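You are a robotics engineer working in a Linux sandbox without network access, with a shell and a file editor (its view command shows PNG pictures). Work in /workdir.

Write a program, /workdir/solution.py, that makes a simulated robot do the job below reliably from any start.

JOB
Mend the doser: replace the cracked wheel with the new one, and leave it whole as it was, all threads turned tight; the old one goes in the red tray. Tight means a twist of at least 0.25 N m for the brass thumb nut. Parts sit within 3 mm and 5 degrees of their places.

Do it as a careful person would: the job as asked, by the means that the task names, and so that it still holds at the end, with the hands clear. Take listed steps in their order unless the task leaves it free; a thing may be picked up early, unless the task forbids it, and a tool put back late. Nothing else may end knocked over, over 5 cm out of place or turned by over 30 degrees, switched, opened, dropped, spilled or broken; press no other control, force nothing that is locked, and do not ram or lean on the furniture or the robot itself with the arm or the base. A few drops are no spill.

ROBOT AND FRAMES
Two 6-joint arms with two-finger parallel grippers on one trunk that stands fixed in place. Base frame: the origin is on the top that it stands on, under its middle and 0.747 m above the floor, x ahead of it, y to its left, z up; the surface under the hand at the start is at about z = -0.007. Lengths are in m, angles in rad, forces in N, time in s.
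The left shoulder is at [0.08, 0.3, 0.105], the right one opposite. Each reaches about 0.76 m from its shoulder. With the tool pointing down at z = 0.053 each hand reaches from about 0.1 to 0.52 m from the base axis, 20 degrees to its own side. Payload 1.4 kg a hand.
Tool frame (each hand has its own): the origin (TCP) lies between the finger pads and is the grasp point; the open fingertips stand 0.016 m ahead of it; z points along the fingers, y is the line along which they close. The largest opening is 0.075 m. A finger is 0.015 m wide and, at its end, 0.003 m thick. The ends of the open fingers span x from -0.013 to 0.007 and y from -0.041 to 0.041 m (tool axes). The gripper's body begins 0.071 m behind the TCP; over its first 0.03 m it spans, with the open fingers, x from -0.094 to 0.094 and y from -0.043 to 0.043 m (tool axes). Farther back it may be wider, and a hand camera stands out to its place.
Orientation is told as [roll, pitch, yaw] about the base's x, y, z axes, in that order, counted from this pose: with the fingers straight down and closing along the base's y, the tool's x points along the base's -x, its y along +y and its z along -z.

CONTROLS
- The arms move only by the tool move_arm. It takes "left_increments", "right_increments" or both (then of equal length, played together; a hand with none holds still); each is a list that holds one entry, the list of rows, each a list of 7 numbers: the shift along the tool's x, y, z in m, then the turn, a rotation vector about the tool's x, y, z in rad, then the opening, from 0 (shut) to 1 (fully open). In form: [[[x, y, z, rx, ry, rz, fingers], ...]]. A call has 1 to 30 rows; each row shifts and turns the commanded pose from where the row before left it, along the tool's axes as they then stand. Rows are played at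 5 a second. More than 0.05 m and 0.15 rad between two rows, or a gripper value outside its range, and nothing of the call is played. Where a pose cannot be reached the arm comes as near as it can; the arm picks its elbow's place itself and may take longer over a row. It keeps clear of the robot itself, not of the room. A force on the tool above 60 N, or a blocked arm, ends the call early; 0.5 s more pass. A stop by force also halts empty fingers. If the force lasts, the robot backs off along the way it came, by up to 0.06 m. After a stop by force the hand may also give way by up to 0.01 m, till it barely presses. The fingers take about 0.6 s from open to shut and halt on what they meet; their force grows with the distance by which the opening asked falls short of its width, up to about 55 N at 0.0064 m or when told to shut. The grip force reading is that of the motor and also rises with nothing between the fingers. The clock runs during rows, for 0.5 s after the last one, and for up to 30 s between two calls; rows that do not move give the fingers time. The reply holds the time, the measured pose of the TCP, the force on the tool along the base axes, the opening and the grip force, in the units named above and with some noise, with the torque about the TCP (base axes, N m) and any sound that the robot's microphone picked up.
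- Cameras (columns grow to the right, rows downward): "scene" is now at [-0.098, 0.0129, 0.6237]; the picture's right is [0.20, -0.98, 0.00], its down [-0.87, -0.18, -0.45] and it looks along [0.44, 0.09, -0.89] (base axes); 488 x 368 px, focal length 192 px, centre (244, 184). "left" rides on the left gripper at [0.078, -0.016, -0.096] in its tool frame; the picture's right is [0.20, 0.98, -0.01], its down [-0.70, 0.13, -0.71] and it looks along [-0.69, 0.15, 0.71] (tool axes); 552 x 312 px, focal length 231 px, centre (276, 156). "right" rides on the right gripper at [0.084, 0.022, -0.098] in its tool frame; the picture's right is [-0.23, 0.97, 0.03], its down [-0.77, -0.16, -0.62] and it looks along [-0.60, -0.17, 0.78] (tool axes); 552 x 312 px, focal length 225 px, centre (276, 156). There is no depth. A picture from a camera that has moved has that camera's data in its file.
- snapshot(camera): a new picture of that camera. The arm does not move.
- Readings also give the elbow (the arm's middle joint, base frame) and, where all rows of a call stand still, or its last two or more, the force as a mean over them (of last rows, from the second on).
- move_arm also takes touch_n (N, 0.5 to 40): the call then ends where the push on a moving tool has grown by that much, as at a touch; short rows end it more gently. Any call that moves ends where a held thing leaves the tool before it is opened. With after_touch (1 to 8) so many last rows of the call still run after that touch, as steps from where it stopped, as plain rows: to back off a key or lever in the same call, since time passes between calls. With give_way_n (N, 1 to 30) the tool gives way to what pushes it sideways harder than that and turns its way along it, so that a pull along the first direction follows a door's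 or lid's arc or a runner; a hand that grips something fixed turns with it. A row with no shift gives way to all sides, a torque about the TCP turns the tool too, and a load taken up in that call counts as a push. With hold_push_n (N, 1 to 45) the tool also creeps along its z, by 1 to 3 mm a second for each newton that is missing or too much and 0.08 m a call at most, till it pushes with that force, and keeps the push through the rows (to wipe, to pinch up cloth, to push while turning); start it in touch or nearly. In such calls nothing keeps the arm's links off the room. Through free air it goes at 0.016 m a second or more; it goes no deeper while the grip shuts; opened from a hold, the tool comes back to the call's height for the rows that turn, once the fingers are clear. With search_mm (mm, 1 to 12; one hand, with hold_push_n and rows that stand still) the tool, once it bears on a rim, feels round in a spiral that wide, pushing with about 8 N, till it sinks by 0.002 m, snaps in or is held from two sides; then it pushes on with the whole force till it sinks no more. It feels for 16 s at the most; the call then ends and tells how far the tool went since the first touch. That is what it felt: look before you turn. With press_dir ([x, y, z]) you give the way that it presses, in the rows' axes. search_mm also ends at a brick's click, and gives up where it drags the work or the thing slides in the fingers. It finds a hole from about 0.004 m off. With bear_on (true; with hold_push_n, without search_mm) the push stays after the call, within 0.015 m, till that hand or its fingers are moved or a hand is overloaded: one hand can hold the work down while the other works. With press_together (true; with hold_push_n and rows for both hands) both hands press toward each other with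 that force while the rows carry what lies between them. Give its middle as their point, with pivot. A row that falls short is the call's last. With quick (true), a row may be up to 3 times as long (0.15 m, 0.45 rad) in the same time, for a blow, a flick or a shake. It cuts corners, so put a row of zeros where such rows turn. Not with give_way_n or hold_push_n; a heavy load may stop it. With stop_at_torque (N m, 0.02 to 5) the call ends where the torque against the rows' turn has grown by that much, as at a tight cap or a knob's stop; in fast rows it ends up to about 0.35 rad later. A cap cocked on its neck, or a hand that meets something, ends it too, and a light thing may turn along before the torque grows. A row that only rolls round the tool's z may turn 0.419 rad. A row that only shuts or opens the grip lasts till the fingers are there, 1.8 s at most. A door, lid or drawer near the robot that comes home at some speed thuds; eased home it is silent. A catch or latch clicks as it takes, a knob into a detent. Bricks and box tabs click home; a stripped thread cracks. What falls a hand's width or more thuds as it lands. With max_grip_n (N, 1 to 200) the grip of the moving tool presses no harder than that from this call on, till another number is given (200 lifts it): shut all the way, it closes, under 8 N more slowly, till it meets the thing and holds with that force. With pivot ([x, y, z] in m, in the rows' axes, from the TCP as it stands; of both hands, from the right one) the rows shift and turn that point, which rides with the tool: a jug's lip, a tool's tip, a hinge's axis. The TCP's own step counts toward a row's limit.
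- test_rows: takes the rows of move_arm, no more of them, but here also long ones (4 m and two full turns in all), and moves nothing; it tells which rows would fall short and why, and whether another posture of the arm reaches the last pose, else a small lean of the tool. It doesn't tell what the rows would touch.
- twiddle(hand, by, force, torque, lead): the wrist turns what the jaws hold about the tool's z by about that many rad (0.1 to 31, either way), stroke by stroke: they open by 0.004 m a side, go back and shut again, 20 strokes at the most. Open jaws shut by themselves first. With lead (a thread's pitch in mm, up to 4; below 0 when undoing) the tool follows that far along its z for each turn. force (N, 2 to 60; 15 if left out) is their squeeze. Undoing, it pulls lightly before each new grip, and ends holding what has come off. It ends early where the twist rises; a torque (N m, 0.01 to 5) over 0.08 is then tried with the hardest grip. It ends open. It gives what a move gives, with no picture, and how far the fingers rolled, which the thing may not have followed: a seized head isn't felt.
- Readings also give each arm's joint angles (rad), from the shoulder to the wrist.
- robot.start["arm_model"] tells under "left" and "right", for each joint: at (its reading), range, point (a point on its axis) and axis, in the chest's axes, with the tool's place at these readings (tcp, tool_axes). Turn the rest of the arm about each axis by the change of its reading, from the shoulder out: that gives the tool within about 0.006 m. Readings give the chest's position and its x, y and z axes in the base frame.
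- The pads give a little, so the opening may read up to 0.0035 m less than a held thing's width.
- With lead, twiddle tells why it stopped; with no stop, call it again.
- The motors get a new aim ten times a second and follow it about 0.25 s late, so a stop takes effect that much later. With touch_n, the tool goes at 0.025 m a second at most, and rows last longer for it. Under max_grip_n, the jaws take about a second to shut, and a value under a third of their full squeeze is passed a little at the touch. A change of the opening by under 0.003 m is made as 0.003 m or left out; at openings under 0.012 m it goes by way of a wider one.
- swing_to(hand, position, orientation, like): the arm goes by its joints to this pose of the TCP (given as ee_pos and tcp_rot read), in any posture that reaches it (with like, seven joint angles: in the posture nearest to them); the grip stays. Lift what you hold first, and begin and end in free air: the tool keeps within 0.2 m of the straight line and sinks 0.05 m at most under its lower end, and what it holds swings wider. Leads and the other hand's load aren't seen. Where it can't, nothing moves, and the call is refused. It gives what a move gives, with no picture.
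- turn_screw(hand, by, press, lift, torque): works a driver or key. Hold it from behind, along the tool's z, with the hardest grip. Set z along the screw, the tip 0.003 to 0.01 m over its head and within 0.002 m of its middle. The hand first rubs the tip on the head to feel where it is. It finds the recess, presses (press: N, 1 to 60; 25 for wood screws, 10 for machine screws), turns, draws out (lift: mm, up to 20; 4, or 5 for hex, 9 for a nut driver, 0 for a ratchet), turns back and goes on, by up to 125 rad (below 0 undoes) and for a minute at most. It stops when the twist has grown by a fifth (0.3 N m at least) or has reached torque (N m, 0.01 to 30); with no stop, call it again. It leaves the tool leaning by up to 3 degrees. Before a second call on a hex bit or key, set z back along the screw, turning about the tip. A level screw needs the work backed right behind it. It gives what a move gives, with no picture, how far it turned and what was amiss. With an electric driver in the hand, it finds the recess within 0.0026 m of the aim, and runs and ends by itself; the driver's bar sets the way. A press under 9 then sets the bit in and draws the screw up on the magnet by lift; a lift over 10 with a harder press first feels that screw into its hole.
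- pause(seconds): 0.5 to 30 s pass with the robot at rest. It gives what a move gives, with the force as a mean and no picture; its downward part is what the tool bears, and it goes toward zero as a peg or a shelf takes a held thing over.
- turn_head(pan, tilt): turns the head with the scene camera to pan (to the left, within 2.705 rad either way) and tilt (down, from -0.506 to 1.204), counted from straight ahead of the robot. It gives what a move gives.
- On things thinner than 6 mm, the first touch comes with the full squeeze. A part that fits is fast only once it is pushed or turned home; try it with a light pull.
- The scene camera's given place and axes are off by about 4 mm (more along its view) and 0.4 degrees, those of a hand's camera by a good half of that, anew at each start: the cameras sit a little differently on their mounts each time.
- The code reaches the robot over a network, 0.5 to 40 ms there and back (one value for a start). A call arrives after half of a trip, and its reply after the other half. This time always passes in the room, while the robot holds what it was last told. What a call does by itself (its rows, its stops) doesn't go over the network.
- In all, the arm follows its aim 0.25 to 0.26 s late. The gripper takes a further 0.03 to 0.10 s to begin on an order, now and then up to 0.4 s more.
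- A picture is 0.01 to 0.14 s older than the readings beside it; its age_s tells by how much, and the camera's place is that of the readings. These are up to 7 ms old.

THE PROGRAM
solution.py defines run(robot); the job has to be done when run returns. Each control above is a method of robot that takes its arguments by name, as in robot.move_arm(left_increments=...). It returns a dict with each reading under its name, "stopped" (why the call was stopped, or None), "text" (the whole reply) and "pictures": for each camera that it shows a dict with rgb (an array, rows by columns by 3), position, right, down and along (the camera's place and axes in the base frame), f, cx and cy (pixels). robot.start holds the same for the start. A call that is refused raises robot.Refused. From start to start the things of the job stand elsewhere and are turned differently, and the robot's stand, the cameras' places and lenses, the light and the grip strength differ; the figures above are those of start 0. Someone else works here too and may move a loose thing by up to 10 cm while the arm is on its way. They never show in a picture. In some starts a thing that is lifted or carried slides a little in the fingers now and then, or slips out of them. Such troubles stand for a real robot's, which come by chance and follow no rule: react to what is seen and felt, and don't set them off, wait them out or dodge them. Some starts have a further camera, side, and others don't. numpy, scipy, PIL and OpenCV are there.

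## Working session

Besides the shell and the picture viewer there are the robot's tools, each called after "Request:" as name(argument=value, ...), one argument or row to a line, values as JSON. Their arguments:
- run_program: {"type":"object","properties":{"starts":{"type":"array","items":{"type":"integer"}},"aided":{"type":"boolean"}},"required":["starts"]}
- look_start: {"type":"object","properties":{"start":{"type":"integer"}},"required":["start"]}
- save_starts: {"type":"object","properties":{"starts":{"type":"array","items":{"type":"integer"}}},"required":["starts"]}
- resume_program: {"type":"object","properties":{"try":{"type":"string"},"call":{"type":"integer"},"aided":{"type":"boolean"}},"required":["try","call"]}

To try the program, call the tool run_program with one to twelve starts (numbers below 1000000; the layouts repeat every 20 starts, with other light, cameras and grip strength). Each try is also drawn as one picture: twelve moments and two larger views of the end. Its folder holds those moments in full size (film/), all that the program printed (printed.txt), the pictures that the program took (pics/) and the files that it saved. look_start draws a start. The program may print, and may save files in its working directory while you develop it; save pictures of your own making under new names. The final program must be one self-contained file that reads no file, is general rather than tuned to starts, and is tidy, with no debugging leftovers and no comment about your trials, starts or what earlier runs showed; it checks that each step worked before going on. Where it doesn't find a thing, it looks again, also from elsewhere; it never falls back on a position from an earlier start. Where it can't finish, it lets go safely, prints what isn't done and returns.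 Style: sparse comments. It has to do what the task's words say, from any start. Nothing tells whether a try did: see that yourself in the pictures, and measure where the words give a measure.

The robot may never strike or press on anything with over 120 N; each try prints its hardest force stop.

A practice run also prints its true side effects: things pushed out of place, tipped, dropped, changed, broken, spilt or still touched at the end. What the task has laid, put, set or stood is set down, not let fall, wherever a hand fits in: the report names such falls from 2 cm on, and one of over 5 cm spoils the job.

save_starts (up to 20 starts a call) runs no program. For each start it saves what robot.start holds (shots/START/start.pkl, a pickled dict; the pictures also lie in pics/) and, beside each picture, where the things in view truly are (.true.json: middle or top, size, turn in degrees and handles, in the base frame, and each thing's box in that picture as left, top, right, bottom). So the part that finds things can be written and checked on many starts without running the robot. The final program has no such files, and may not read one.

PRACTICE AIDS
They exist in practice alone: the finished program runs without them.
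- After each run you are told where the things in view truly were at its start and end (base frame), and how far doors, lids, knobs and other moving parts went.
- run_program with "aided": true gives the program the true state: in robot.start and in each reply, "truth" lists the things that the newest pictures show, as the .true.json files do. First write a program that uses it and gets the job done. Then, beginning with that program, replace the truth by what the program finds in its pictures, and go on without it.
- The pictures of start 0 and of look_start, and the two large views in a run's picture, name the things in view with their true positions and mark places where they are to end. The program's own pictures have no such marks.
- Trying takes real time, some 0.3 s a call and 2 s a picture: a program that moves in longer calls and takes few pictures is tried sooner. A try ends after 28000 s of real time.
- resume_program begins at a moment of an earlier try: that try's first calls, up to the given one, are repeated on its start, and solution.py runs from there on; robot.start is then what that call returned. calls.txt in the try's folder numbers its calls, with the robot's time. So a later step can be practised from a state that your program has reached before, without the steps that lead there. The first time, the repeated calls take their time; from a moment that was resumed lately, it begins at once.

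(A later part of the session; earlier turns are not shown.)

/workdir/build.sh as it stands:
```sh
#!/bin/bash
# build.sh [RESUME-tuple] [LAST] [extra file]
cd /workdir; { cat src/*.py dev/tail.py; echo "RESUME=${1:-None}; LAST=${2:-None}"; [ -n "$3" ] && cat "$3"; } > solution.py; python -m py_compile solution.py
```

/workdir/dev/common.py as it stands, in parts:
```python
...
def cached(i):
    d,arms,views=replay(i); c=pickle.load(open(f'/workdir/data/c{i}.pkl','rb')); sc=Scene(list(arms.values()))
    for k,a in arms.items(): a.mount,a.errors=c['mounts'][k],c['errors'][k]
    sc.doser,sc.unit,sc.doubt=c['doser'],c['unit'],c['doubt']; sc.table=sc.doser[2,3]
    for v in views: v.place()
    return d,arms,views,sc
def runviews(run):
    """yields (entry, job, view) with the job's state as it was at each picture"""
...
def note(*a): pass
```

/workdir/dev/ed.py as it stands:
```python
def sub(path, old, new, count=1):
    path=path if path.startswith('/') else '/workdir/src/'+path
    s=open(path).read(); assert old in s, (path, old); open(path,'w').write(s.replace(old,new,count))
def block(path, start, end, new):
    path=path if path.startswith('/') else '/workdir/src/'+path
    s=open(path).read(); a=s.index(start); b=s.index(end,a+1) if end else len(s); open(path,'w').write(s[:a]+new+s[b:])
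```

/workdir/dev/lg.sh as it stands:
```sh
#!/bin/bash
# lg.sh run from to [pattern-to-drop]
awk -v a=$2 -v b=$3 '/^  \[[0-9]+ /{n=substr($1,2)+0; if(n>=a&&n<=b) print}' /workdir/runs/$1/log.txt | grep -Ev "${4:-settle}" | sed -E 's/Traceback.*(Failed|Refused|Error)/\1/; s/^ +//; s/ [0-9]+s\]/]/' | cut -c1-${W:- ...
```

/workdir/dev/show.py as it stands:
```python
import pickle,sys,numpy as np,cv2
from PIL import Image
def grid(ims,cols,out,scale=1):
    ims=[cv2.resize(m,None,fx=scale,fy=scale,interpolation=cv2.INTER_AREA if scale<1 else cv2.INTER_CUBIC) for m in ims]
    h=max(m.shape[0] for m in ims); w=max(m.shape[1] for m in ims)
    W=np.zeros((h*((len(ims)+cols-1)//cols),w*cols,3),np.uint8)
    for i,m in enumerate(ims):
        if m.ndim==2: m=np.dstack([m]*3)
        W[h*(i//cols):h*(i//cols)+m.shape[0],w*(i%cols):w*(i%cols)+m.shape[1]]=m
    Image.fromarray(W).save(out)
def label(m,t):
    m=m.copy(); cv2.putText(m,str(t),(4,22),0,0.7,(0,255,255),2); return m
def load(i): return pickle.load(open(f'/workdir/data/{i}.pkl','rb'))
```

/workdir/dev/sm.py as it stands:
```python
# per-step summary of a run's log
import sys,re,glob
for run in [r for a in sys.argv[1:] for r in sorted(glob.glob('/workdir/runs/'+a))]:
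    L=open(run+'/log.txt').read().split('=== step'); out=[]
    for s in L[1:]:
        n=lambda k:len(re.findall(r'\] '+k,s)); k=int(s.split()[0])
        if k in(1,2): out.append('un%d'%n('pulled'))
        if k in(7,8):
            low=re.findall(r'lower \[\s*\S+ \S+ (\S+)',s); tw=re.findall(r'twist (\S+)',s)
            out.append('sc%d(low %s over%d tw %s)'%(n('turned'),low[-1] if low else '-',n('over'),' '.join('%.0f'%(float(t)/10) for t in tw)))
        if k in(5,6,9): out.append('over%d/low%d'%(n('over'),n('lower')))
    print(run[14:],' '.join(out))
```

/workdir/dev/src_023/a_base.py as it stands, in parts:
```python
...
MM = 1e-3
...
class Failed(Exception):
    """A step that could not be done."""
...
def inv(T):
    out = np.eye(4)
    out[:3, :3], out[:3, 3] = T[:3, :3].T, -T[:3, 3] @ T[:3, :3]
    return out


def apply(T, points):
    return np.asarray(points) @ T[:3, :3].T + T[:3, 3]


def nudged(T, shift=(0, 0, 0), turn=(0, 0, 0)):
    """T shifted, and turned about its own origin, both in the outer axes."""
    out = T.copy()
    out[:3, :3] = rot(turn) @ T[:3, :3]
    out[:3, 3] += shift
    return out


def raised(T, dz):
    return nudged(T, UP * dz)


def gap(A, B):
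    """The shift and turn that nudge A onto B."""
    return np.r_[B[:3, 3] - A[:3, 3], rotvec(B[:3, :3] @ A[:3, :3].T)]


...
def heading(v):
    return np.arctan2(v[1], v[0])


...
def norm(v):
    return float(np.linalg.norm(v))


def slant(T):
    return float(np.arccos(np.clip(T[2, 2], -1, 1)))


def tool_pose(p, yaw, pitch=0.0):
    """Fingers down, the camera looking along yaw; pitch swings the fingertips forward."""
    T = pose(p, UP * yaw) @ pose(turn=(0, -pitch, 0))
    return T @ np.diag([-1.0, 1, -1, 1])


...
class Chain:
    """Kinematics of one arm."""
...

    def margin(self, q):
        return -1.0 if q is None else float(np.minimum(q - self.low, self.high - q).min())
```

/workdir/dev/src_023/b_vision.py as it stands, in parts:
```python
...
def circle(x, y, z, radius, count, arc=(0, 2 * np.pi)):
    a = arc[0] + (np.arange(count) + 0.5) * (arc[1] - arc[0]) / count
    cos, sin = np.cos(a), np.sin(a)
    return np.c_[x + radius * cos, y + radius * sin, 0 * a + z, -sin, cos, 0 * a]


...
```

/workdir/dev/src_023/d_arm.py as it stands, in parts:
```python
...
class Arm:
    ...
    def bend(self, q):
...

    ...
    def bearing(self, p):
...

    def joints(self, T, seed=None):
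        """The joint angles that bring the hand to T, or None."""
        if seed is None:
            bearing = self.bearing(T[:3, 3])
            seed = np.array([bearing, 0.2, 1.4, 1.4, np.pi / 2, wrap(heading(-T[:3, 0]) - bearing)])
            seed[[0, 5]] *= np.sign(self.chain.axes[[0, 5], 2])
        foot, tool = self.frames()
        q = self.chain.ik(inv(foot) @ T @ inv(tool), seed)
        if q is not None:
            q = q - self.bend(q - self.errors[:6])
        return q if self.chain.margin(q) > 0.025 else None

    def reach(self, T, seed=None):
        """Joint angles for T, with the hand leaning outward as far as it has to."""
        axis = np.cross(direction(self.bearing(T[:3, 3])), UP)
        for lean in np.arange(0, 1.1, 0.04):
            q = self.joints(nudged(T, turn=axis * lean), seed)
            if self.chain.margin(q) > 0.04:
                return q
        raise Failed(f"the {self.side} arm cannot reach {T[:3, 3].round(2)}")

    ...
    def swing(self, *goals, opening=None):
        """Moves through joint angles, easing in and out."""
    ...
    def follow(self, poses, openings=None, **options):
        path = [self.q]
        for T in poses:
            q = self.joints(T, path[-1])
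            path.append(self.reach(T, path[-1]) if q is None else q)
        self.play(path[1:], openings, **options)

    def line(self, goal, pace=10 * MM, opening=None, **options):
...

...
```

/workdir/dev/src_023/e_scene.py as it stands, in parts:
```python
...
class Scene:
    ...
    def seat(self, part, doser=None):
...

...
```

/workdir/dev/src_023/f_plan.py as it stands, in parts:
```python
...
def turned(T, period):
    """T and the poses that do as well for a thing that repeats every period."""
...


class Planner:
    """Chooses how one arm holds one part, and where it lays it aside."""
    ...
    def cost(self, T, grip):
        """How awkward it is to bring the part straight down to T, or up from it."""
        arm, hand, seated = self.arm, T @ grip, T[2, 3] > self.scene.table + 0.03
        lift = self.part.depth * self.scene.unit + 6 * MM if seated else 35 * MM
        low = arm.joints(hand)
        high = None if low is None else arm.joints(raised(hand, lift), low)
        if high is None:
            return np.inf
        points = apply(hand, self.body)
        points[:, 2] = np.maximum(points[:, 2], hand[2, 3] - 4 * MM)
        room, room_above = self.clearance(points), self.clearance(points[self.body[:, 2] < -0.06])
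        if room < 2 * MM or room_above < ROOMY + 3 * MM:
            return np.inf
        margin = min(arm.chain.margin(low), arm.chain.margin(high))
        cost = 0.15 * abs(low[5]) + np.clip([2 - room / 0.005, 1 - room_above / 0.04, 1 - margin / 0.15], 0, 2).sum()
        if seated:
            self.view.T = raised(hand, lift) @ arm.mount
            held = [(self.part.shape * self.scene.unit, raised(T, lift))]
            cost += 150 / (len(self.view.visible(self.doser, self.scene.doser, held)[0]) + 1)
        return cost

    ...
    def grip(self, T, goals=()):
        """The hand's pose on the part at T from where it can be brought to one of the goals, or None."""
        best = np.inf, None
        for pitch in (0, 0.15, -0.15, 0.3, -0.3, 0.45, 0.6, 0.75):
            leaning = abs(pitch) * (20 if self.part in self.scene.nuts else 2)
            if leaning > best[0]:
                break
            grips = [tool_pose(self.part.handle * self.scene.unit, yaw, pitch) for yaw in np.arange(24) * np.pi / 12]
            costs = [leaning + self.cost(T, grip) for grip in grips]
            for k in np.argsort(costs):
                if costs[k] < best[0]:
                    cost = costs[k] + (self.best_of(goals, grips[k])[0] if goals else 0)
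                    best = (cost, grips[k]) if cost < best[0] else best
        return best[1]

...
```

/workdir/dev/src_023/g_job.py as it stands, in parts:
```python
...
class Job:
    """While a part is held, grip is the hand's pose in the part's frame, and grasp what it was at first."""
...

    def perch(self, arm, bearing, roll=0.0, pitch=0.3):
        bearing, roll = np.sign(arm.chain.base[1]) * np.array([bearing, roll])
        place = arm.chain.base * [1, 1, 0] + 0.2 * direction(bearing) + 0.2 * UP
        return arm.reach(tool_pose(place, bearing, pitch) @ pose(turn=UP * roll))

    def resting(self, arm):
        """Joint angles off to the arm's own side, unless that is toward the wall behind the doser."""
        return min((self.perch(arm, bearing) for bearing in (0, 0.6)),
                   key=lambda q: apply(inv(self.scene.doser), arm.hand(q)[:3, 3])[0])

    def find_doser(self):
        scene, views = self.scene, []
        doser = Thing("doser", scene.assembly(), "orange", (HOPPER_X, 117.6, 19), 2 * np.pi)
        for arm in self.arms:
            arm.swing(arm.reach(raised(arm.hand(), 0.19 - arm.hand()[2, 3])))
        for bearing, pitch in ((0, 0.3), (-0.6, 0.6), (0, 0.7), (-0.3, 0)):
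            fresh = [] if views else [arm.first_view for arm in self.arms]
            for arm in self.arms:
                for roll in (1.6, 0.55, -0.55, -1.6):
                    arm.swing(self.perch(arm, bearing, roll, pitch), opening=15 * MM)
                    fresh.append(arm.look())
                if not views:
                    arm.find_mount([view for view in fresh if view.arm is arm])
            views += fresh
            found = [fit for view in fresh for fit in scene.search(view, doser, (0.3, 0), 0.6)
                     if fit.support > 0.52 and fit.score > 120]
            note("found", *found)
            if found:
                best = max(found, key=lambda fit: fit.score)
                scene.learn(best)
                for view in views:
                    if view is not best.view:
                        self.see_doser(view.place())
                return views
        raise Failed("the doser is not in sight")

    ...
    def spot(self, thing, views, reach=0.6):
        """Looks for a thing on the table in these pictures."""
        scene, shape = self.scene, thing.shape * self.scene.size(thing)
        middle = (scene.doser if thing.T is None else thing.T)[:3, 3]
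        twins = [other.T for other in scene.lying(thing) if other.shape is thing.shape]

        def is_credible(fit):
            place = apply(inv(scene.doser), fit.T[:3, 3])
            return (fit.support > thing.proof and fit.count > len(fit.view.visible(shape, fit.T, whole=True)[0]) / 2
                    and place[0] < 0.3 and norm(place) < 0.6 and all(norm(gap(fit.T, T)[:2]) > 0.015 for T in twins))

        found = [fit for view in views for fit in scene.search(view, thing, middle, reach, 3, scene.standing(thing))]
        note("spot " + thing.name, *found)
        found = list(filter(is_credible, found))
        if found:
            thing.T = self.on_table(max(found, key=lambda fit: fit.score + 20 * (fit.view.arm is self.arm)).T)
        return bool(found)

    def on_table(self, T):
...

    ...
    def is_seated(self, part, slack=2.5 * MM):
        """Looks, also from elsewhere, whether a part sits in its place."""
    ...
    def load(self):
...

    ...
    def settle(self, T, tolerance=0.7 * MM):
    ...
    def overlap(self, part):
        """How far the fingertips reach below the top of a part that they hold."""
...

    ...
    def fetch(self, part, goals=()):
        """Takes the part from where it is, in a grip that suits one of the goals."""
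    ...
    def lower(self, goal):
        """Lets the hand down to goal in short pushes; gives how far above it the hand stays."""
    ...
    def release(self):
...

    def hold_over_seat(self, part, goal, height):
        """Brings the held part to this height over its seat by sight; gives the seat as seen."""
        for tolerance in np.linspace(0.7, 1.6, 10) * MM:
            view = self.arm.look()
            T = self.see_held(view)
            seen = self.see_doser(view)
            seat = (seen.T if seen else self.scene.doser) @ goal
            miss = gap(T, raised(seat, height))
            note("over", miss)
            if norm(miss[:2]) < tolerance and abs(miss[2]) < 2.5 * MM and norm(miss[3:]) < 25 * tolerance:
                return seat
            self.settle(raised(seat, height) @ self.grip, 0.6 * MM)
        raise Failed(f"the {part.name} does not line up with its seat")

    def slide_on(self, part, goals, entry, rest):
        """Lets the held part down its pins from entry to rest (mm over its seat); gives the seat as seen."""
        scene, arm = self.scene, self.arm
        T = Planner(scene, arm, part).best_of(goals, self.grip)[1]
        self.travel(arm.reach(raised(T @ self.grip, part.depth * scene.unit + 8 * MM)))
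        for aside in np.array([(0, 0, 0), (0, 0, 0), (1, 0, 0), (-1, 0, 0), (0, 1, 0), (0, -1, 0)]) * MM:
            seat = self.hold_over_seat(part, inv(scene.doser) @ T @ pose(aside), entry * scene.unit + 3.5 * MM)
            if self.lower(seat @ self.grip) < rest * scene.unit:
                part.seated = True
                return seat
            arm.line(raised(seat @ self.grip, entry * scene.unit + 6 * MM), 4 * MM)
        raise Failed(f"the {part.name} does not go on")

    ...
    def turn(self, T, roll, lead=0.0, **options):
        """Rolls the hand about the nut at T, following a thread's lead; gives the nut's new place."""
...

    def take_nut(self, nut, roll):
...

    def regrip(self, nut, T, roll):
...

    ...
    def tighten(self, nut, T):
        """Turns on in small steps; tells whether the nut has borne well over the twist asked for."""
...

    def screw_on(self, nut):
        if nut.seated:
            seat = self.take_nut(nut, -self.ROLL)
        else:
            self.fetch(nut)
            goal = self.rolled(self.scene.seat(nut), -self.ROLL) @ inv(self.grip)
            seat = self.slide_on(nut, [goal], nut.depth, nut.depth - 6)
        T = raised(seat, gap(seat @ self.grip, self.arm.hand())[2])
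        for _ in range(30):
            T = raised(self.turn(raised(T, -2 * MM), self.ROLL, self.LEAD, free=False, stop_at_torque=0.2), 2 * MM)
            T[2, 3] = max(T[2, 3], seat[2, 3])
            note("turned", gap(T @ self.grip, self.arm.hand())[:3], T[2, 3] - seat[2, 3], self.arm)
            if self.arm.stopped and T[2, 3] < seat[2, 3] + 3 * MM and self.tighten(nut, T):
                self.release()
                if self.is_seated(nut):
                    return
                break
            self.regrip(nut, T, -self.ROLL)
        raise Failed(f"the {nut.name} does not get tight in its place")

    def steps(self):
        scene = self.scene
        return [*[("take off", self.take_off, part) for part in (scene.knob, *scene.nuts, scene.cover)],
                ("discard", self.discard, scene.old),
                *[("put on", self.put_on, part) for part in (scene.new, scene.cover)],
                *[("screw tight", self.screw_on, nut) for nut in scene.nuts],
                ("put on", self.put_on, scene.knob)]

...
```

```bash
cd /workdir/dev; cat > a_.py <<'EOF'
from common import *
s=pickle.load(open('/workdir/shots/23/start.pkl','rb')); print(s['arm_model']['left']['range']); print(load(3)['start']['arm_model']['left']['range'])
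for e,job,v in runviews('023_start23'):
    if e['call'] in (299,315):
        a=job.arm; sc=job.scene; P=sc.cover
        sc.heights=np.zeros(sc.ground.shape[:2])
        grip=Planner(sc,a,P).grip(P.T,[sc.seat(P)])
        print('goal',a.reach(raised(P.T@grip,job.overlap(P)+20*MM)),'low',a.joints(P.T@grip), 'bend',a.bend(a.q)*1000)
for run in sorted(glob.glob('/workdir/runs/023_*')):
    V=pickle.load(open(run+'/views.pkl','rb')); e=V[-1]; k=e['state']['arm']
    qs=np.array([x['q'] for x in V if x['side']==e['side']]); print(run[-8:],qs.max(0),qs.min(0),e['state']['arms'][k]['errors'][:6]*1000)
EOF
python a_.py
```

```text
[[-2.58309, 3.01942], [-1.53589, 2.05949], [0.0, 0.0], [0.03491, 3.05433], [-1.53589, 1.53589], [0.03491, 3.10669], [-2.05949, 2.05949]]
[[-2.58309, 3.01942], [-1.53589, 2.05949], [0.0, 0.0], [0.03491, 3.05433], [-1.53589, 1.53589], [0.03491, 3.10669], [-2.05949, 2.05949]]
goal [ 0.97  0.89  0.69  1.45  1.55 -0.17] low [ 0.97  0.85  0.97  1.21  1.55 -0.17] bend [  3.    -0.25  -6.35 115.32  16.87   5.38]
goal [ 0.95  0.9   0.67  1.46  1.55 -0.17] low [ 0.95  0.86  0.96  1.22  1.55 -0.17] bend [  3.     0.6   -6.35 115.31  16.87   5.38]
_start22 [1.22 0.84 2.54 1.5  1.65 1.7 ] [-0.75 -0.53  0.88  0.66  1.39 -1.65] [  1.92  -5.7   -5.16  45.84  26.9  -20.22]
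_start23 [1.5  0.93 2.31 1.48 1.65 1.84] [-1.83 -0.61  0.63  0.82  1.5  -1.95] [  3.    -2.    -6.37 115.41  16.87   5.38]
_start24 [1.4  0.79 2.43 1.47 1.69 1.64] [-0.79 -0.48  0.96  0.52  1.45 -1.68] [ 5.09  3.56 -1.47 32.92  3.51 23.6 ]
_start28 [1.35 0.87 2.17 1.48 1.66 1.93] [-0.46 -0.48  0.84  0.86  1.49 -1.65] [ -5.37   8.11   0.84  84.3  -27.08 -21.81]
_start29 [1.38 1.03 2.2  1.47 1.76 1.72] [-1.24 -0.47  0.59  0.77  1.49 -1.88] [-1.01  2.49  3.59 91.67 19.81  6.28]
_start30 [1.18 0.88 2.51 1.49 1.68 1.67] [-1.18 -0.48  0.81  0.88  1.49 -1.87] [ 3.35 -1.52 -8.55 32.54 -8.29 23.29]
_start31 [1.32 0.94 2.3  1.49 1.82 1.69] [-0.77 -0.47  0.77  0.94  1.49 -2.02] [  4.24   3.68  -4.05 -11.32  10.13  -2.16]
_start32 [1.57 0.87 2.32 1.5  1.8  1.88] [-0.32 -0.48  0.95  0.59  1.25 -1.7 ] [ 0.34 -1.23 -6.46  0.65  6.3  18.38]
_start33 [1.17 0.74 2.36 1.49 1.71 1.82] [-0.57 -0.48  0.95  0.88  1.16 -1.95] [  2.76   1.58  -9.79 -78.63  -8.43 -63.45]
_start34 [1.32 0.65 2.28 1.5  1.66 1.68] [-0.55 -0.47  1.22  0.75  1.49 -1.68] [ -2.46  -1.64  -1.19 -22.19 -62.47  -2.14]
```

```bash
cd /workdir/dev; cat > a_.py <<'EOF'
from common import *
for run in sorted(glob.glob('/workdir/runs/023_*')):
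    V=pickle.load(open(run+'/views.pkl','rb')); e=V[-1]; k=e['state']['arm']; off=e['state']['arms'][k]['errors'][3]
    qs=np.array([[x['call'],x['q'][3],x['q'][5]] for x in V if x['side']==e['side'] and x['q'][3]+off>1.5])
    print(run[-8:],e['side'],round(off,3),' '.join('%d:%.3f@%.2f'%tuple(r) for r in sorted(qs.tolist(),key=lambda r:r[2])))
EOF
python a_.py; grep -c TEXT ../runs/023*/log.txt; grep -h TEXT ../runs/023*/log.txt | sed -E 's/^ *\[[0-9]+ [0-9]+s\]//; s/[0-9.]+/N/g' | sort | uniq -c | sort -rn | cut -c1-250
```

```text
_start22 left 0.046 29:1.481@-1.05 27:1.457@-0.66 23:1.496@0.74 229:1.476@1.41
_start23 left 0.115 591:1.453@-1.95 585:1.413@-1.94 583:1.429@-1.93 38:1.404@-1.89 33:1.436@-1.88 324:1.467@-1.47 305:1.482@-1.47 261:1.439@-1.46 326:1.442@-1.46 273:1.424@-1.46 307:1.448@-1.45 271:1.450@-1.45 4:1.409@-1.34 31:1.423@-1.30 29:1.409@-0.98 27:1.385@-0.58 301:1.407@0.06 317:1.405@0.06 8:1.393@0.44 336:1.390@0.52 23:1.392@0.65 10:1.420@1.35 21:1.427@1.43
_start24 left 0.033 23:1.470@0.69
_start28 left 0.084 29:1.452@-1.06 263:1.425@0.03 23:1.475@0.76
_start29 right 0.092 31:1.414@-1.44 243:1.475@-1.36 12:1.412@-1.33 29:1.459@-1.07 27:1.412@-0.67 241:1.445@0.03 25:1.421@0.28 23:1.462@0.75 18:1.410@1.34 21:1.432@1.49
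_start30 right 0.033 29:1.489@-1.11 21:1.477@1.45
_start31 right -0.011 
_start32 left 0.001 
_start33 left -0.079 
_start34 left -0.022 
../runs/023_start22/log.txt:5
../runs/023_start23/log.txt:5
../runs/023_start24/log.txt:4
../runs/023_start28/log.txt:4
../runs/023_start29/log.txt:4
../runs/023_start30/log.txt:4
../runs/023_start31/log.txt:4
../runs/023_start32/log.txt:4
../runs/023_start33/log.txt:4
../runs/023_start34/log.txt:4
     14  TEXT ['stopped in row N (left hand): the torque grew by the amount asked; the commanded pose is now the measured one']
     10  TEXT ['heard: snap']
     10  TEXT ['heard: pop']
      6  TEXT ['stopped in row N (right hand): the torque grew by the amount asked; the commanded pose is now the measured one']
      1  TEXT ['stopped in row N (left hand): the held thing left the tool; the commanded pose is now the measured one']
      1  TEXT ['left hand out of reach, approached as far as the arm can: row N (row N: joint N at its end (N is at the shoulder); short by N m and N rad)']
```

```bash
cd /workdir/dev; grep '=== step' ../runs/023_start32/log.txt; python sm.py '023_start32' | tail -15; cat t9.py | head -60
```

```text
  [31 43s] === step 0 take_off knob
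  [50 70s] === step 1 take_off left thumb nut
  [124 176s] === step 2 take_off right thumb nut
  [193 277s] === step 3 take_off cover
  [214 304s] === step 4 discard cracked wheel
  [244 349s] === step 5 put_on new wheel
  [277 388s] === step 6 put_on cover
  [313 423s] === step 7 screw_on left thumb nut
  [408 549s] === step 8 screw_on right thumb nut
  [631 773s] === step 9 put_on knob
023_start32 un9 un9 over4/low7 over5/low6 sc9(low 3.6 over3 tw 39 44 47 49) sc9(low 4.9 over33 tw 43 39 31 28 38 53 62) over8/low5
# offline dry run of planning and routes
from common import *
ims=[]
for i in map(int,sys.argv[2:]):
    d,arms,views,sc=cached(i); t0=time.time()
    for P in (sc.new,sc.tray):
        t=d['things'][P.name]; P.T=pose([*t['centre'][:2],sc.table],UP*np.radians(t['yaw']))
    sc.map_table([v for v in views if v.tag!='wheel'])
    job=Job.__new__(Job); job.arms=list(arms.values()); job.scene=sc; job.held=None
    main,far=job.nearest_first(); job.arm=main; far.q=job.resting(far); out=[]; trail=[]
    p=sc.doser[:3,3]; main.q=job.lookout(main.bearing(p),np.clip(norm((p-main.chain.base)[:2]),.19,.42),0.165,1.6)
    def go(H,tag=''):
        t1=time.time(); g=main.reach(H); R=job.way_to(g)
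        if not R: out.append('NO WAY '+tag)
        else:
            cl=sc.obstacles(main); b=job.body(); z=max(main.hand(q)[2,3] for q in R); c=min(cl(apply(main.hand(q),b)) for q in R)
            if z>0.18 or c<0.003 or time.time()-t1>2: out.append('(%s z%.2f c%.0f %.0fs)'%(tag,z,c*1e3,time.time()-t1))
        main.q=g
    def desc(H): return 'r%.2f %.1f p%.1f'%(norm((H[:3,3]-main.chain.base)[:2]),main.joints(H)[5],np.pi-slant(H))
    pl=Planner(sc,main,sc.cover).spare_places(tool_pose(sc.cover.handle*sc.unit,0)); sc.cover.T=pl[0] if pl else None
    for words,_,P in job.steps():
        src=sc.seat(P) if P.seated else P.T
        goals=() if words=='take off' else turned(raised(sc.tray.T,0.003),0) if P is sc.old else turned(sc.seat(P),P.period or (0 if P in sc.nuts else 2*np.pi))
        G=Planner(sc,main,P).grip(src,goals)
        if G is None: out.append('NO GRIP '+P.name); P.seated=not P.seated; continue
        main.width=job.opening(P); go(raised(src@G,job.overlap(P)+(0.01 if P.seated else 0.02)),'to '+P.name)
        main.q=main.reach(raised(src@G,P.depth*sc.unit+0.004 if P.seated else 0.015)); was=P.seated; P.seated=False; P.T=None; job.held,job.grip=P,G
        pl=Planner(sc,main,P); Ts=[pl.best_of(goals,G)[1]] if goals else pl.spare_places(G)
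        if not Ts: out.append('NO PLACE '+P.name); break
        T=Ts[0]; go(raised(T@G,0.03 if was else P.depth*sc.unit+0.008),'with '+P.name); job.held=None; P.seated=not was; P.T=T if was else None
        if was: trail.append((P,T))
        if P in(sc.old,sc.new,sc.cover) or np.pi-slant(G)>0.01: out.append('%s %s>%s'%(P.name[:3],desc(src@G),desc(T@G)[:-5]))
    go(main.hand(job.resting(main)),'rest')
    print(i,'%.0fs'%(time.time()-t0),' | '.join(out),flush=True)
    g=sc.ground[80:250]; col=np.array([np.where(v.shows(g)[...,None],v.image[v.pixels(v.project(g))],np.nan) for v in views]); m=np.ascontiguousarray(np.nan_to_num(np.nanmedian(col,0)).astype(np.uint8))
    cv2.drawContours(m,cv2.findContours((sc.heights[80:250]>0).astype(np.uint8),cv2.RETR_LIST,cv2.CHAIN_APPROX_NONE)[0],-1,(255,0,255),1)
    for (P,T),c in zip(trail,[(0,0,0),(255,255,0),(255,160,0),(0,0,255)]):
        ij=((apply(T,P.shape.marks[:,:3]*sc.unit)-g[0,0])[:,:2]/CELL).round().astype(int); m[ij[:,0],ij[:,1]]=c
    ims.append(label(np.ascontiguousarray(m[::-1,::-1]),i))
grid(ims,4,sys.argv[1],1.2)
```

```bash
cd /workdir/dev; W=110 ./lg.sh 023_start32 408 500 'xxx' | head -90; cat > a_.py <<'EOF'
from common import *
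for i in range(20):
    d,arms,views,sc=cached(i); a=min(arms.values(),key=lambda a:norm(a.chain.base-sc.doser[:3,3])); out=[]
    for P in (*sc.nuts,sc.knob,sc.cover):
        p=apply(sc.seat(P),P.handle*sc.unit); e=a.errors; a.errors=Arm.USUAL
        qs=[a.chain.ik(tool_pose(p+UP*h,a.bearing(p)),a.joints(tool_pose(p*[1,1,0],a.bearing(p)))) for h in (0.008,P.depth*sc.unit+0.008)]
        out.append('r%.2f %.2f %.2f'%(norm((p-a.chain.base)[:2]),qs[0][3],qs[1][3]))
    print(i,' | '.join(out))
EOF
python a_.py
```

```text
[408] off seat 0.74/274/1.1 0.82/63/0.3 [ 0. -0.1 0.2 -0.5 -2.8 0. ] 1.0
[408] === step 8 screw_on right thumb nut
[410] lying 0.89/63/0.4 [ 0.8 0.1 -0.3 0.6 -0.1 -0.1]
[411] settle [-1.1 -0.5 0.1 -4.8 5.5 -2.9]
[412] settle [ 0.5 -0.8 -1.5 0.3 -1.2 5.7]
[413] settle [-1.1 0.2 -0.6 2.2 4.8 -2.8]
[414] settle [ 0.7 -2. 0.9 -6.1 -2.7 4.1]
[415] closed 23.4 [-0.4 1.5 -0.7 5.7 2.4 -1.4]
[417] held 0.72/32/0.6 0.78/31/0.6 0.78/31/0.6 [ 0. 0.6 1.2 27.9 -2.6 -0.1]
[419] held 0.83/32/0.6 0.91/31/0.5 0.91/31/0.5 [ -0.2 -0.5 1.2 -19.6 7.7 -0.1]
[419] doser 0.65/330/1.0 [-0.2 -0.1 0.3 2.8 -1.4 3.2]
[419] over [-1.6 -1.3 -3.4 -7. 5.1 -0.4]
[420] settle [-0.2 0. 0.8 -1.1 0.8 0.1]
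[421] held 0.85/31/0.6 0.86/31/0.4 0.85/31/0.6 [ 0.3 0.6 0.2 -1.9 0.7 -0. ]
[421] doser 0.64/320/1.3 [ 0.1 -0.8 0.1 2.2 -2.3 1.4]
[421] over [ -0.6 -1.7 1.7 -19.5 6.8 -1.8]
[422] settle [ 0.8 0.3 0.2 0.1 -1.2 3.7]
[423] settle [-0.1 0.1 -0.9 1.5 1.3 -4.9]
[424] held 0.82/32/0.6 0.87/31/0.4 0.87/31/0.4 [ -0.1 -0.2 1. -15.7 5.9 -0.1]
[424] doser 0.65/317/1.1 [ 0.4 -0.6 0. 2. -2.3 1.9]
[424] over [ 0.5 1.3 -1.8 15.1 -3.9 -4.3]
[425] settle [ 0.5 -0.3 0.7 -3.6 -0.5 1.3]
[426] held 0.86/31/0.5 0.89/31/0.4 0.86/31/0.5 [ 0.2 0.5 0.2 -2.1 1. -0. ]
[426] doser 0.63/318/1.5 [-0.4 -0.8 0.1 3.3 -2.2 0.6]
[426] over [ -0.6 -1.4 1.4 -16. 4.6 -0. ]
[427] settle [-0.3 0.9 -1.2 4.9 2.4 -0.1]
[428] settle [-0.1 -0.9 -0.6 -4.6 5.3 0.3]
[429] settle [ 1.4 0.6 0.3 0.5 -6.3 0.8]
[430] settle [ 0.8 -1. 0.6 -8. -2.1 -1.2]
[431] held 0.82/32/0.6 0.87/31/0.5 0.87/31/0.5 [ -0.1 -0.4 1.2 -19.7 7.6 0. ]
[431] doser 0.64/324/1.2 [ 0. -0.1 0.1 3.2 -2. 3.8]
[431] over [ 1.8 0.3 -0.3 9.5 -8.5 2. ]
[432] settle [-0.2 0. -0. 3.4 2.7 1.7]
[433] held 0.86/31/0.6 0.89/31/0.4 0.86/31/0.6 [ 0.2 0.6 0.3 -1.2 0.5 -0. ]
[433] doser 0.64/317/1.3 [-0. -0.5 0.3 3.8 -2.2 1.6]
[433] over [ -0.8 -1.2 1. -14.5 9.5 -0.6]
[434] settle [ 0.9 0.3 0.1 -0.1 -3.6 4. ]
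[435] settle [-0.9 0.5 -0.3 1.7 1.7 -5.8]
[436] settle [ 2.2 -0.7 -0.4 -1.7 -4.2 -0.7]
[437] settle [ 0.2 -0.2 -0.3 2. 2.7 -1.2]
[438] held 0.86/32/0.6 0.89/31/0.4 0.86/32/0.6 [ 0.2 0.7 0.2 -2.4 0.8 -0. ]
[438] doser 0.66/317/1.1 [ 0.1 -0.4 0.3 1.3 -2.5 3.5]
[438] over [ 0.4 0. -0.2 0.6 2. 0.7]
[439] lower [ 0.8 -0.6 17.6 -2.6 -5.6 -0.7] F[0.6 0.2 6.1] T[ 9. -6. 3.] w23.4
[440] lower [ 0.8 -0.6 17.5 -5. -10.1 -0.8] F[ 1.3 -1. 8.9] T[17. 4. 4.] w23.4
[442] held 0.86/32/0.6 0.91/31/0.4 0.91/31/0.4 [ -0.1 -0.2 1.1 -14.7 5.5 0.1]
[442] doser 0.63/316/1.2 [ 0.6 -0.3 0.4 3.3 -3. 2.2]
[442] over [ 0.9 1. -1.6 9.6 -13.5 0.7]
[443] settle [-1.9 0.4 -0.6 -1.2 4.6 2.1]
[444] settle [ 0.6 0.6 0.4 4.6 -2.9 0.8]
[445] settle [ 0.3 -1.1 0.8 -1.7 -2.5 -3.3]
[446] settle [ 0.5 -0.7 0.2 -1.2 -1.6 4.7]
[447] held 0.84/31/0.6 0.87/31/0.5 0.84/31/0.6 [ 0.2 0.6 0.3 -1.8 0.6 -0. ]
[447] doser 0.65/324/1.5 [ 0.6 -1. 0.4 1.9 -3.8 1.9]
[447] over [ 0.2 -2.1 1.1 -15.6 2.6 4.4]
[448] settle [-0.6 0.2 0. 2.2 3.8 -3.5]
[449] settle [ 1.2 -0.7 0.1 -2.7 -5.1 5. ]
[450] settle [ 0.1 -0.1 0.6 0.1 0.2 4.5]
[451] held 0.90/32/0.6 0.94/31/0.4 0.90/32/0.6 [ 0.2 0.6 0.3 -2.5 0.7 -0. ]
[451] doser 0.64/304/1.1 [ 0.2 0.2 -0.1 3.1 -1.6 3.6]
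[451] over [-0.1 0.9 0.1 2.1 2.2 6.2]
[452] lower [ 0.7 -1. 18.3 -12.9 -3.3 1.6] F[ 4.3 -1.9 7.5] T[13. 4. -3.] w23.4
[453] lower [ 0.4 -1.6 18.1 -15.4 -7.4 -0.7] F[ 3.6 -0.3 7.3] T[14. 2. 2.] w23.4
[455] held 0.85/32/0.6 0.92/31/0.5 0.92/31/0.5 [ -0.2 -0.5 1.3 -16.3 6.3 -0.1]
[455] doser 0.66/335/1.3 [ 0.4 -0.9 0.2 1.6 -3.4 0. ]
[455] over [ 0.5 -0.5 -4.2 16.9 -8.3 -2.7]
[456] settle [-3. -0.4 -0.3 -0.9 4.2 -3. ]
[457] settle [-1.7 0.2 0.4 -1.8 1.4 -0. ]
[458] settle [-1.7 0.2 -0.2 -1. 3.3 -0. ]
[459] settle [-1.2 0.1 -0.5 -0.8 3.6 -1. ]
[460] held 0.84/32/0.6 0.88/31/0.4 0.84/32/0.6 [ 0.2 0.6 0.3 -2.6 0.7 -0. ]
[460] doser 0.63/317/1.4 [ 0.3 -0.7 0.3 2.9 -3.8 2.2]
[460] over [ -1.6 -1. 0.5 -13.1 8.9 1. ]
[461] settle [ 1.7 0.4 0.3 4.1 -4.2 1.6]
[462] settle [ 1.6 -0.4 0.1 -0.8 0.2 2.2]
[463] settle [-1.1 0.7 0.4 -2.2 -2.3 0.9]
[464] settle [-0.6 0.5 -0.3 -0.3 1.1 0.9]
[465] held 0.89/31/0.6 0.91/31/0.4 0.89/31/0.6 [ 0.2 0.6 0.2 -1.2 0.4 -0. ]
[465] doser 0.66/309/1.2 [ 0.2 0.3 0.3 4.1 -1.6 4.1]
[465] over [-0.6 1.3 -0.2 -0.5 3.6 2.8]
[466] settle [ 1.7 -0.8 -0.6 -0.5 -4.7 1.5]
[467] settle [-1.3 -0.7 -0.4 -3.2 7.7 -3.4]
[468] settle [ 1. 0.5 -0.4 5.7 -3.1 4.1]
[469] settle [ 0.6 -0.3 0.5 -0. -3. 0.6]
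[470] held 0.84/32/0.6 0.87/32/0.5 0.84/32/0.6 [ 0.2 0.6 0.3 -1.9 0.5 0. ]
[470] doser 0.65/324/1.2 [ 0.1 -0.8 0.2 1.2 -3. 1.2]
[470] over [ 0.4 -1. 0.4 -2.3 -4.4 -2.2]
[471] settle [-0.2 0.1 0.4 -0.6 -1.1 -0.7]
[472] held 0.88/31/0.6 0.90/31/0.4 0.88/31/0.6 [ 0.2 0.6 0.2 -1.1 0.4 -0. ]
[472] doser 0.65/311/1.4 [-0.3 -1.3 0.1 0.9 -1.1 0. ]
0 r0.34 1.29 1.36 | r0.34 1.28 1.35 | r0.33 1.34 1.40 | r0.37 1.42 1.59
1 r0.40 1.43 1.52 | r0.31 1.23 1.30 | r0.35 1.36 1.42 | r0.38 1.44 1.61
2 r0.34 1.30 1.37 | r0.27 1.22 1.29 | r0.30 1.31 1.37 | r0.33 1.36 1.51
3 r0.15 1.23 1.30 | r0.20 1.18 1.26 | r0.15 1.29 1.35 | r0.19 1.25 1.40
4 r0.30 1.24 1.31 | r0.27 1.22 1.29 | r0.28 1.29 1.34 | r0.31 1.32 1.47
5 r0.32 1.26 1.33 | r0.19 1.21 1.28 | r0.25 1.27 1.33 | r0.23 1.26 1.40
6 r0.39 1.42 1.51 | r0.34 1.29 1.37 | r0.36 1.40 1.47 | r0.40 1.52 1.73
7 r0.31 1.25 1.32 | r0.27 1.20 1.28 | r0.28 1.28 1.34 | r0.32 1.32 1.47
8 r0.36 1.32 1.40 | r0.28 1.20 1.27 | r0.32 1.30 1.36 | r0.35 1.36 1.50
9 r0.39 1.42 1.50 | r0.30 1.23 1.30 | r0.34 1.36 1.42 | r0.37 1.43 1.60
10 r0.38 1.40 1.49 | r0.29 1.23 1.31 | r0.33 1.36 1.42 | r0.37 1.42 1.60
11 r0.40 1.46 1.55 | r0.30 1.26 1.33 | r0.34 1.39 1.46 | r0.38 1.47 1.66
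12 r0.39 1.42 1.50 | r0.32 1.26 1.33 | r0.35 1.38 1.44 | r0.39 1.47 1.66
13 r0.33 1.28 1.35 | r0.28 1.22 1.29 | r0.30 1.30 1.36 | r0.34 1.35 1.50
14 r0.32 1.28 1.36 | r0.29 1.24 1.32 | r0.29 1.32 1.38 | r0.34 1.37 1.53
15 r0.33 1.27 1.34 | r0.31 1.24 1.31 | r0.31 1.30 1.36 | r0.35 1.37 1.52
16 r0.33 1.28 1.35 | r0.28 1.22 1.29 | r0.30 1.30 1.36 | r0.34 1.35 1.50
17 r0.35 1.31 1.39 | r0.26 1.20 1.27 | r0.30 1.30 1.36 | r0.34 1.34 1.50
18 r0.36 1.33 1.41 | r0.28 1.20 1.28 | r0.31 1.31 1.37 | r0.35 1.36 1.52
19 r0.39 1.41 1.50 | r0.31 1.24 1.32 | r0.34 1.37 1.43 | r0.38 1.46 1.64
```

```bash
cd /workdir/dev; cat > e_.py <<'EOF'
from ed import *
sub('a_base.py','''
    def margin(self, q):
        return -1.0 if q is None else float(np.minimum(q - self.low, self.high - q).min())
''','')
sub('d_arm.py','''    def joints(self, T, seed=None):''','''    def margin(self, q):
        """How far the joints are from their ends, and the camera from folding onto the forearm."""
        if q is None:
            return -1.0
        return min(*(q - self.chain.low), *(self.chain.high - q), 1.51 + 0.12 * abs(q[5]) - q[3] - self.errors[3])

    def joints(self, T, seed=None):''')
sub('d_arm.py','self.chain.margin(q) > 0.025','self.margin(q) > 0.025')
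sub('d_arm.py','''        for lean in np.arange(0, 1.1, 0.04):
            q = self.joints(nudged(T, turn=axis * lean), seed)
            if self.chain.margin(q) > 0.04:
                return q
''','''        for lean in np.linspace(0, 1.05, 29) ** 1.4:
            q = self.joints(nudged(T, turn=axis * lean), seed)
            if q is not None:
                return q
''')
sub('d_arm.py','''            q = self.joints(T, path[-1])
            path.append(self.reach(T, path[-1]) if q is None else q)
''','''            path.append(self.reach(T, path[-1]))
''')
sub('f_plan.py','min(arm.chain.margin(low), arm.chain.margin(high))','min(arm.margin(low), arm.margin(high))')
sub('f_plan.py','abs(pitch) * (20 if self.part in self.scene.nuts else 2)','abs(pitch) * (4 if self.part in self.scene.nuts else 2)')
sub('g_job.py','''    def perch(self, arm, bearing, roll=0.0, pitch=0.3):''','''    def perch(self, arm, bearing, roll, pitch):''')
sub('g_job.py','''self.perch(arm, bearing) for bearing''','''self.perch(arm, bearing, 1.2, 0.35) for bearing''')
sub('g_job.py','''arm.swing(arm.reach(raised(arm.hand(), 0.19 - arm.hand()[2, 3])))''','''arm.swing(arm.reach(tool_pose([*arm.hand()[:2, 3], 0.19], arm.bearing(arm.hand()[:3, 3]), 0.4)))''')
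sub('g_job.py','((0, 0.3), (-0.6, 0.6), (0, 0.7), (-0.3, 0))','((0, 0.33), (-0.6, 0.6), (0, 0.7), (-0.3, 0.33))')
sub('g_job.py','''            thing.T = self.on_table(max(found, key=lambda fit: fit.score + 20 * (fit.view.arm is self.arm)).T)
''','''            T = max(found, key=lambda fit: fit.score + 20 * (fit.view.arm is self.arm)).T
            thing.T = self.on_table(T if thing.period else nudged(thing.T, gap(thing.T, T)[:3]))
''')
sub('g_job.py','np.linspace(0.7, 1.6, 10) * MM','np.linspace(0.8, 2.5, 9) * MM')
block('g_job.py','        for aside in np.array([(0, 0, 0), (0, 0, 0)','        raise Failed(f"the {part.name} does not go on")','''        height = entry * scene.unit + 3.5 * MM
        for radius, count in ((0, 1), (1.8 * MM, 6), (3.4 * MM, 10)):
            seat = self.hold_over_seat(part, inv(scene.doser) @ T, height)
            for aside in circle(0, 0, 0, radius, count):
                hand = nudged(seat @ self.grip, aside[:3])
                if radius:
                    self.settle(raised(hand, height), MM)
                if self.lower(hand) < rest * scene.unit:
                    part.seated = True
                    return seat
                arm.line(raised(hand, height + 2 * MM), 4 * MM)
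''')
block('g_job.py','    def screw_on(self, nut):','    def steps(self):','''    def screw_on(self, nut):
        if nut.seated:
            seat = self.take_nut(nut, -self.ROLL)
        else:
            goals = turned(self.scene.seat(nut), 0)
            self.fetch(nut, goals)
            seat = self.slide_on(nut, goals, nut.depth, nut.depth - 6)
        T = raised(seat, gap(seat @ self.grip, self.arm.hand())[2])
        for _ in range(30):
            self.regrip(nut, T, -self.ROLL)
            T = raised(self.turn(raised(T, -2 * MM), self.ROLL, self.LEAD, free=False, stop_at_torque=0.2), 2 * MM)
            T[2, 3] = max(T[2, 3], seat[2, 3])
            note("turned", gap(T @ self.grip, self.arm.hand())[:3], T[2, 3] - seat[2, 3], self.arm)
            if self.arm.stopped and T[2, 3] < seat[2, 3] + 3 * MM and self.tighten(nut, T):
                self.release()
                if self.is_seated(nut):
                    return
                break
        raise Failed(f"the {nut.name} does not get tight in its place")

''')
EOF
python e_.py; cd ..; cat > dev/x4.py <<'EOF'
_ci = Chain.__init__
def _init(self, start, side):
    _ci(self, start, side); self.high[3] -= 0.11
Chain.__init__ = _init
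EOF
./build.sh; cd dev; export OMP_NUM_THREADS=1 OPENBLAS_NUM_THREADS=1; (python t9.py /tmp/o1.png 0 1 2 3 4 5 6 7 8 9 > /tmp/p1 2>&1 &  python t9.py /tmp/o2.png 10 11 12 13 14 15 16 17 18 19 > /tmp/p2 2>&1; wait); cat /tmp/p1 /tmp/p2 | cut -c1-330; cat > a_.py <<'EOF'
from common import *
for i in (3,9,11):
    d,arms,views,sc=cached(i); job=Job.__new__(Job); job.arms=list(arms.values()); job.scene=sc
    for a in job.arms:
        H=a.hand(job.resting(a)); print(i,a.side,H[:3,3],heading(-H[:3,0]),heading(sc.doser[:3,3]-H[:3,3]),job.resting(a))
EOF
python a_.py
```

```text
0 11s kno r0.33 0.0 p0.5>r0.26 -0.2 | cov r0.37 0.5 p0.2>r0.28 0.1 | cra r0.33 -0.5 p0.0>r0.42 0.3 | new r0.32 0.2 p0.0>r0.33 -0.5 | cov r0.28 0.1 p0.2>r0.37 0.5 | kno r0.26 -0.2 p0.3>r0.33 0.0 | (rest z0.20 c12 0s)
/workdir/dev/t9.py:35: RuntimeWarning: All-NaN slice encountered
  g=sc.ground[80:250]; col=np.array([np.where(v.shows(g)[...,None],v.image[v.pixels(v.project(g))],np.nan) for v in views]); m=np.ascontiguousarray(np.nan_to_num(np.nanmedian(col,0)).astype(np.uint8))
1 14s cov r0.38 -0.3 p0.2>r0.29 0.0 | cra r0.35 0.6 p0.5>r0.54 0.6 | new r0.31 -0.1 p0.0>r0.35 0.5 | cov r0.29 0.0 p0.2>r0.38 -0.3 | (rest z0.20 c9 0s)
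2 12s kno r0.30 -0.5 p0.5>r0.27 -0.2 | cov r0.33 -1.1 p0.0>r0.32 -0.1 | cra r0.30 -0.6 p0.0>r0.45 -1.1 | new r0.13 -1.0 p0.0>r0.30 -0.9 | cov r0.32 -0.1 p0.0>r0.33 -1.1 | (rest z0.20 c13 0s)
3 22s (to right thumb nut z0.15 c9 2s) | cov r0.19 0.7 p0.0>r0.41 -0.5 | cra r0.15 0.5 p0.0>r0.27 0.1 | new r0.30 -0.3 p0.0>r0.15 0.5 | cov r0.41 -0.5 p0.0>r0.19 0.7 | (rest z0.20 c10 0s)
4 12s kno r0.28 -0.2 p0.5>r0.32 0.0 | cov r0.31 -0.9 p0.0>r0.25 -0.1 | cra r0.28 -0.4 p0.0>r0.43 -0.5 | new r0.21 0.3 p0.0>r0.28 -0.4 | cov r0.25 -0.1 p0.0>r0.31 -0.9 | kno r0.32 0.0 p0.5>r0.28 -0.2 | (rest z0.20 c12 0s)
5 16s cov r0.23 -1.0 p0.0>r0.20 0.3 | cra r0.25 -1.5 p0.3>r0.54 1.9 | new r0.34 0.2 p0.0>r0.25 -1.2 | cov r0.20 0.3 p0.0>r0.23 -1.0 | (rest z0.20 c13 0s)
6 11s kno r0.36 -0.4 p0.3>r0.27 -0.4 | cov r0.40 0.4 p0.3>r0.29 0.1 | cra r0.36 -0.4 p0.3>r0.49 0.1 | new r0.41 -1.0 p0.2>r0.36 -0.6 | cov r0.29 0.1 p0.3>r0.40 0.4 | kno r0.27 -0.4 p0.3>r0.36 -0.4 | (rest z0.20 c13 0s)
7 12s kno r0.28 -0.3 p0.3>r0.27 -0.1 | cov r0.32 -1.2 p0.0>r0.27 -0.1 | cra r0.28 -0.5 p0.0>r0.42 0.4 | new r0.23 0.0 p0.0>r0.28 -0.3 | cov r0.27 -0.1 p0.0>r0.32 -1.2 | kno r0.27 -0.1 p0.3>r0.28 -0.3 | (rest z0.20 c13 0s)
8 12s cov r0.35 -0.9 p0.0>r0.29 -0.1 | cra r0.32 -0.7 p0.0>r0.50 1.8 | new r0.35 -0.2 p0.0>r0.32 -0.5 | cov r0.29 -0.1 p0.0>r0.35 -0.9 | (rest z0.20 c9 0s)
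9 14s cov r0.37 -1.9 p0.0>r0.23 -0.2 | cra r0.34 -1.9 p0.3>r0.55 -2.0 | new r0.30 -0.4 p0.0>r0.34 0.6 | cov r0.23 -0.2 p0.0>r0.37 -1.9 | (rest z0.20 c10 0s)
10 13s cov r0.37 0.3 p0.2>r0.31 0.1 | cra r0.33 0.4 p0.3>r0.50 0.1 | (with new wheel z0.15 c-5 0s) | new r0.14 1.0 p0.0>r0.33 0.6 | cov r0.31 0.1 p0.2>r0.37 0.3 | (rest z0.20 c11 0s)
/workdir/dev/t9.py:35: RuntimeWarning: All-NaN slice encountered
  g=sc.ground[80:250]; col=np.array([np.where(v.shows(g)[...,None],v.image[v.pixels(v.project(g))],np.nan) for v in views]); m=np.ascontiguousarray(np.nan_to_num(np.nanmedian(col,0)).astype(np.uint8))
11 13s cov r0.38 -0.2 p0.2>r0.31 0.1 | cra r0.34 -1.8 p0.2>r0.52 -2.0 | new r0.24 0.3 p0.2>r0.34 0.4 | cov r0.31 0.1 p0.2>r0.38 -0.2 | (rest z0.20 c11 0s)
12 13s kno r0.35 -0.5 p0.5>r0.28 -0.7 | cov r0.39 0.3 p0.2>r0.29 -0.1 | cra r0.35 1.9 p0.3>r0.51 1.8 | new r0.42 -1.1 p0.0>r0.35 -0.7 | cov r0.29 -0.1 p0.2>r0.39 0.3 | kno r0.28 -0.7 p0.5>r0.35 -0.5 | (rest z0.20 c13 0s)
13 12s kno r0.30 -0.3 p0.5>r0.22 -1.0 | cov r0.34 -0.0 p0.2>r0.31 0.1 | cra r0.30 -0.3 p0.3>r0.47 0.1 | new r0.35 0.0 p0.2>r0.30 -0.3 | cov r0.31 0.1 p0.2>r0.34 -0.0 | kno r0.22 -1.0 p0.5>r0.30 -0.3 | (rest z0.20 c13 0s)
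14 12s kno r0.29 -0.2 p0.3>r0.24 0.3 | cov r0.34 0.3 p0.2>r0.31 -0.0 | cra r0.29 -0.5 p0.2>r0.41 0.0 | new r0.37 0.3 p0.0>r0.29 -0.4 | cov r0.31 -0.0 p0.2>r0.34 0.3 | kno r0.24 0.3 p0.3>r0.29 -0.2 | (rest z0.20 c13 0s)
15 10s kno r0.31 -0.1 p0.5>r0.25 0.5 | cov r0.35 -0.1 p0.2>r0.29 -0.1 | cra r0.31 -0.1 p0.2>r0.42 -0.1 | new r0.35 0.0 p0.0>r0.31 -0.4 | cov r0.29 -0.1 p0.2>r0.35 -0.1 | kno r0.25 0.5 p0.5>r0.31 -0.1 | (rest z0.20 c12 0s)
16 11s kno r0.30 -0.3 p0.5>r0.29 0.2 | cov r0.34 -0.3 p0.2>r0.31 -0.0 | cra r0.30 -0.5 p0.0>r0.45 -1.3 | new r0.28 0.2 p0.0>r0.30 -0.5 | cov r0.31 -0.0 p0.2>r0.34 -0.3 | (rest z0.20 c13 0s)
17 17s cov r0.34 -0.2 p0.2>r0.31 -0.1 | cra r0.30 -1.8 p0.2>r0.52 -2.0 | new r0.34 0.3 p0.0>r0.30 0.3 | cov r0.31 -0.1 p0.2>r0.34 -0.2 | (rest z0.20 c10 0s)
18 15s cov r0.35 -1.9 p0.0>r0.30 -0.2 | cra r0.31 0.7 p0.2>r0.51 -1.9 | new r0.26 0.3 p0.0>r0.31 0.3 | cov r0.30 -0.2 p0.0>r0.35 -1.9 | (rest z0.20 c10 0s)
19 14s kno r0.34 0.5 p0.3>r0.27 0.0 | cov r0.38 -0.3 p0.2>r0.29 -0.7 | cra r0.34 0.2 p0.5>r0.54 0.2 | new r0.31 0.1 p0.2>r0.34 -0.0 | cov r0.29 0.0 p0.2>r0.38 0.4 | kno r0.27 0.0 p0.3>r0.34 0.5 | (rest z0.20 c13 0s)
3 left [0.23 0.41 0.2 ] -0.6206229846440623 -1.7196269927298462 [-0.41 -0.52  1.91  1.31  1.62 -1.02]
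3 right [ 0.23 -0.41  0.2 ] 0.6206375138161128 1.6137513491855353 [-0.35 -0.45  1.9   1.36  1.66 -0.96]
9 left [0.23 0.41 0.2 ] -0.6206372810382316 -1.3945291000997906 [-0.31 -0.39  1.88  1.42  1.7  -0.89]
9 right [ 0.23 -0.41  0.2 ] 0.6206231240672433 1.3220113163057716 [-0.37 -0.5   1.9   1.32  1.64 -1.  ]
11 left [0.22 0.41 0.2 ] -0.6206371956747052 -1.3876335241475681 [-0.33 -0.42  1.9   1.38  1.68 -0.91]
11 right [ 0.22 -0.41  0.2 ] 0.6206351676410162 1.3165497791901832 [-0.34 -0.44  1.91  1.36  1.66 -0.95]
```

```bash
cd /workdir/dev; sed -i 's/self.perch(arm, bearing, 1.2, 0.35)/self.perch(arm, bearing, 1.6, 0.33)/' ../src/g_job.py; cat > gr.py <<'EOF'
from common import *
for run in sorted(glob.glob('/workdir/runs/'+sys.argv[1])):
    V=pickle.load(open(run+'/views.pkl','rb')); out=[]; last=None
    for e in V:
        h=e['state']['held']
        if h is not None and h!=last: out.append('%s%.2f'%('onclrk'[h],np.pi-slant(e['state']['job']['grasp'])))
        last=h
    print(run[-9:],' '.join(out))
EOF
python gr.py '023_*'; cd ..; ./build.sh "('023_start32',8)" 9
```

```text
3_start22 k0.00 l0.00 r0.00 c0.15 o0.00 n0.00 c0.15 l0.00 r0.00 k0.30
3_start23 k0.01 l0.01 r0.00 c0.01 o0.00 n0.00 c0.00 l0.01 r0.01 k0.01
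3_start24 k0.45 l0.00 r0.00 c0.00 o0.00 n0.00 c0.00 l0.00 r0.00 k0.45
3_start28 k0.00 l0.00 r0.00 c0.01 o0.01 n0.00 c0.00 l0.00 r0.00 k0.00
3_start29 k0.00 l0.00 r0.00 c0.00 o0.45 n0.01 c0.01 l0.00 r0.00 k0.01
3_start30 k0.00 l0.00 r0.00 c0.14 o0.30 n0.00 c0.15 l0.00 r0.00 k0.00
3_start31 k0.00 l0.00 r0.00 c0.15 o0.30 n0.01 c0.15 l0.00 r0.01 k0.01
3_start32 k0.45 l0.00 r0.00 c0.15 o0.30 n0.15 c0.15 l0.00 r0.01 k0.30
3_start33 k0.45 l0.00 r0.00 c0.14 o0.15 n0.15 c0.15 l0.01 r0.00 k0.29
3_start34 k0.30 l0.00 r0.01 c0.15 o0.15 n0.14 c0.15 l0.00 r0.00 k0.15
```

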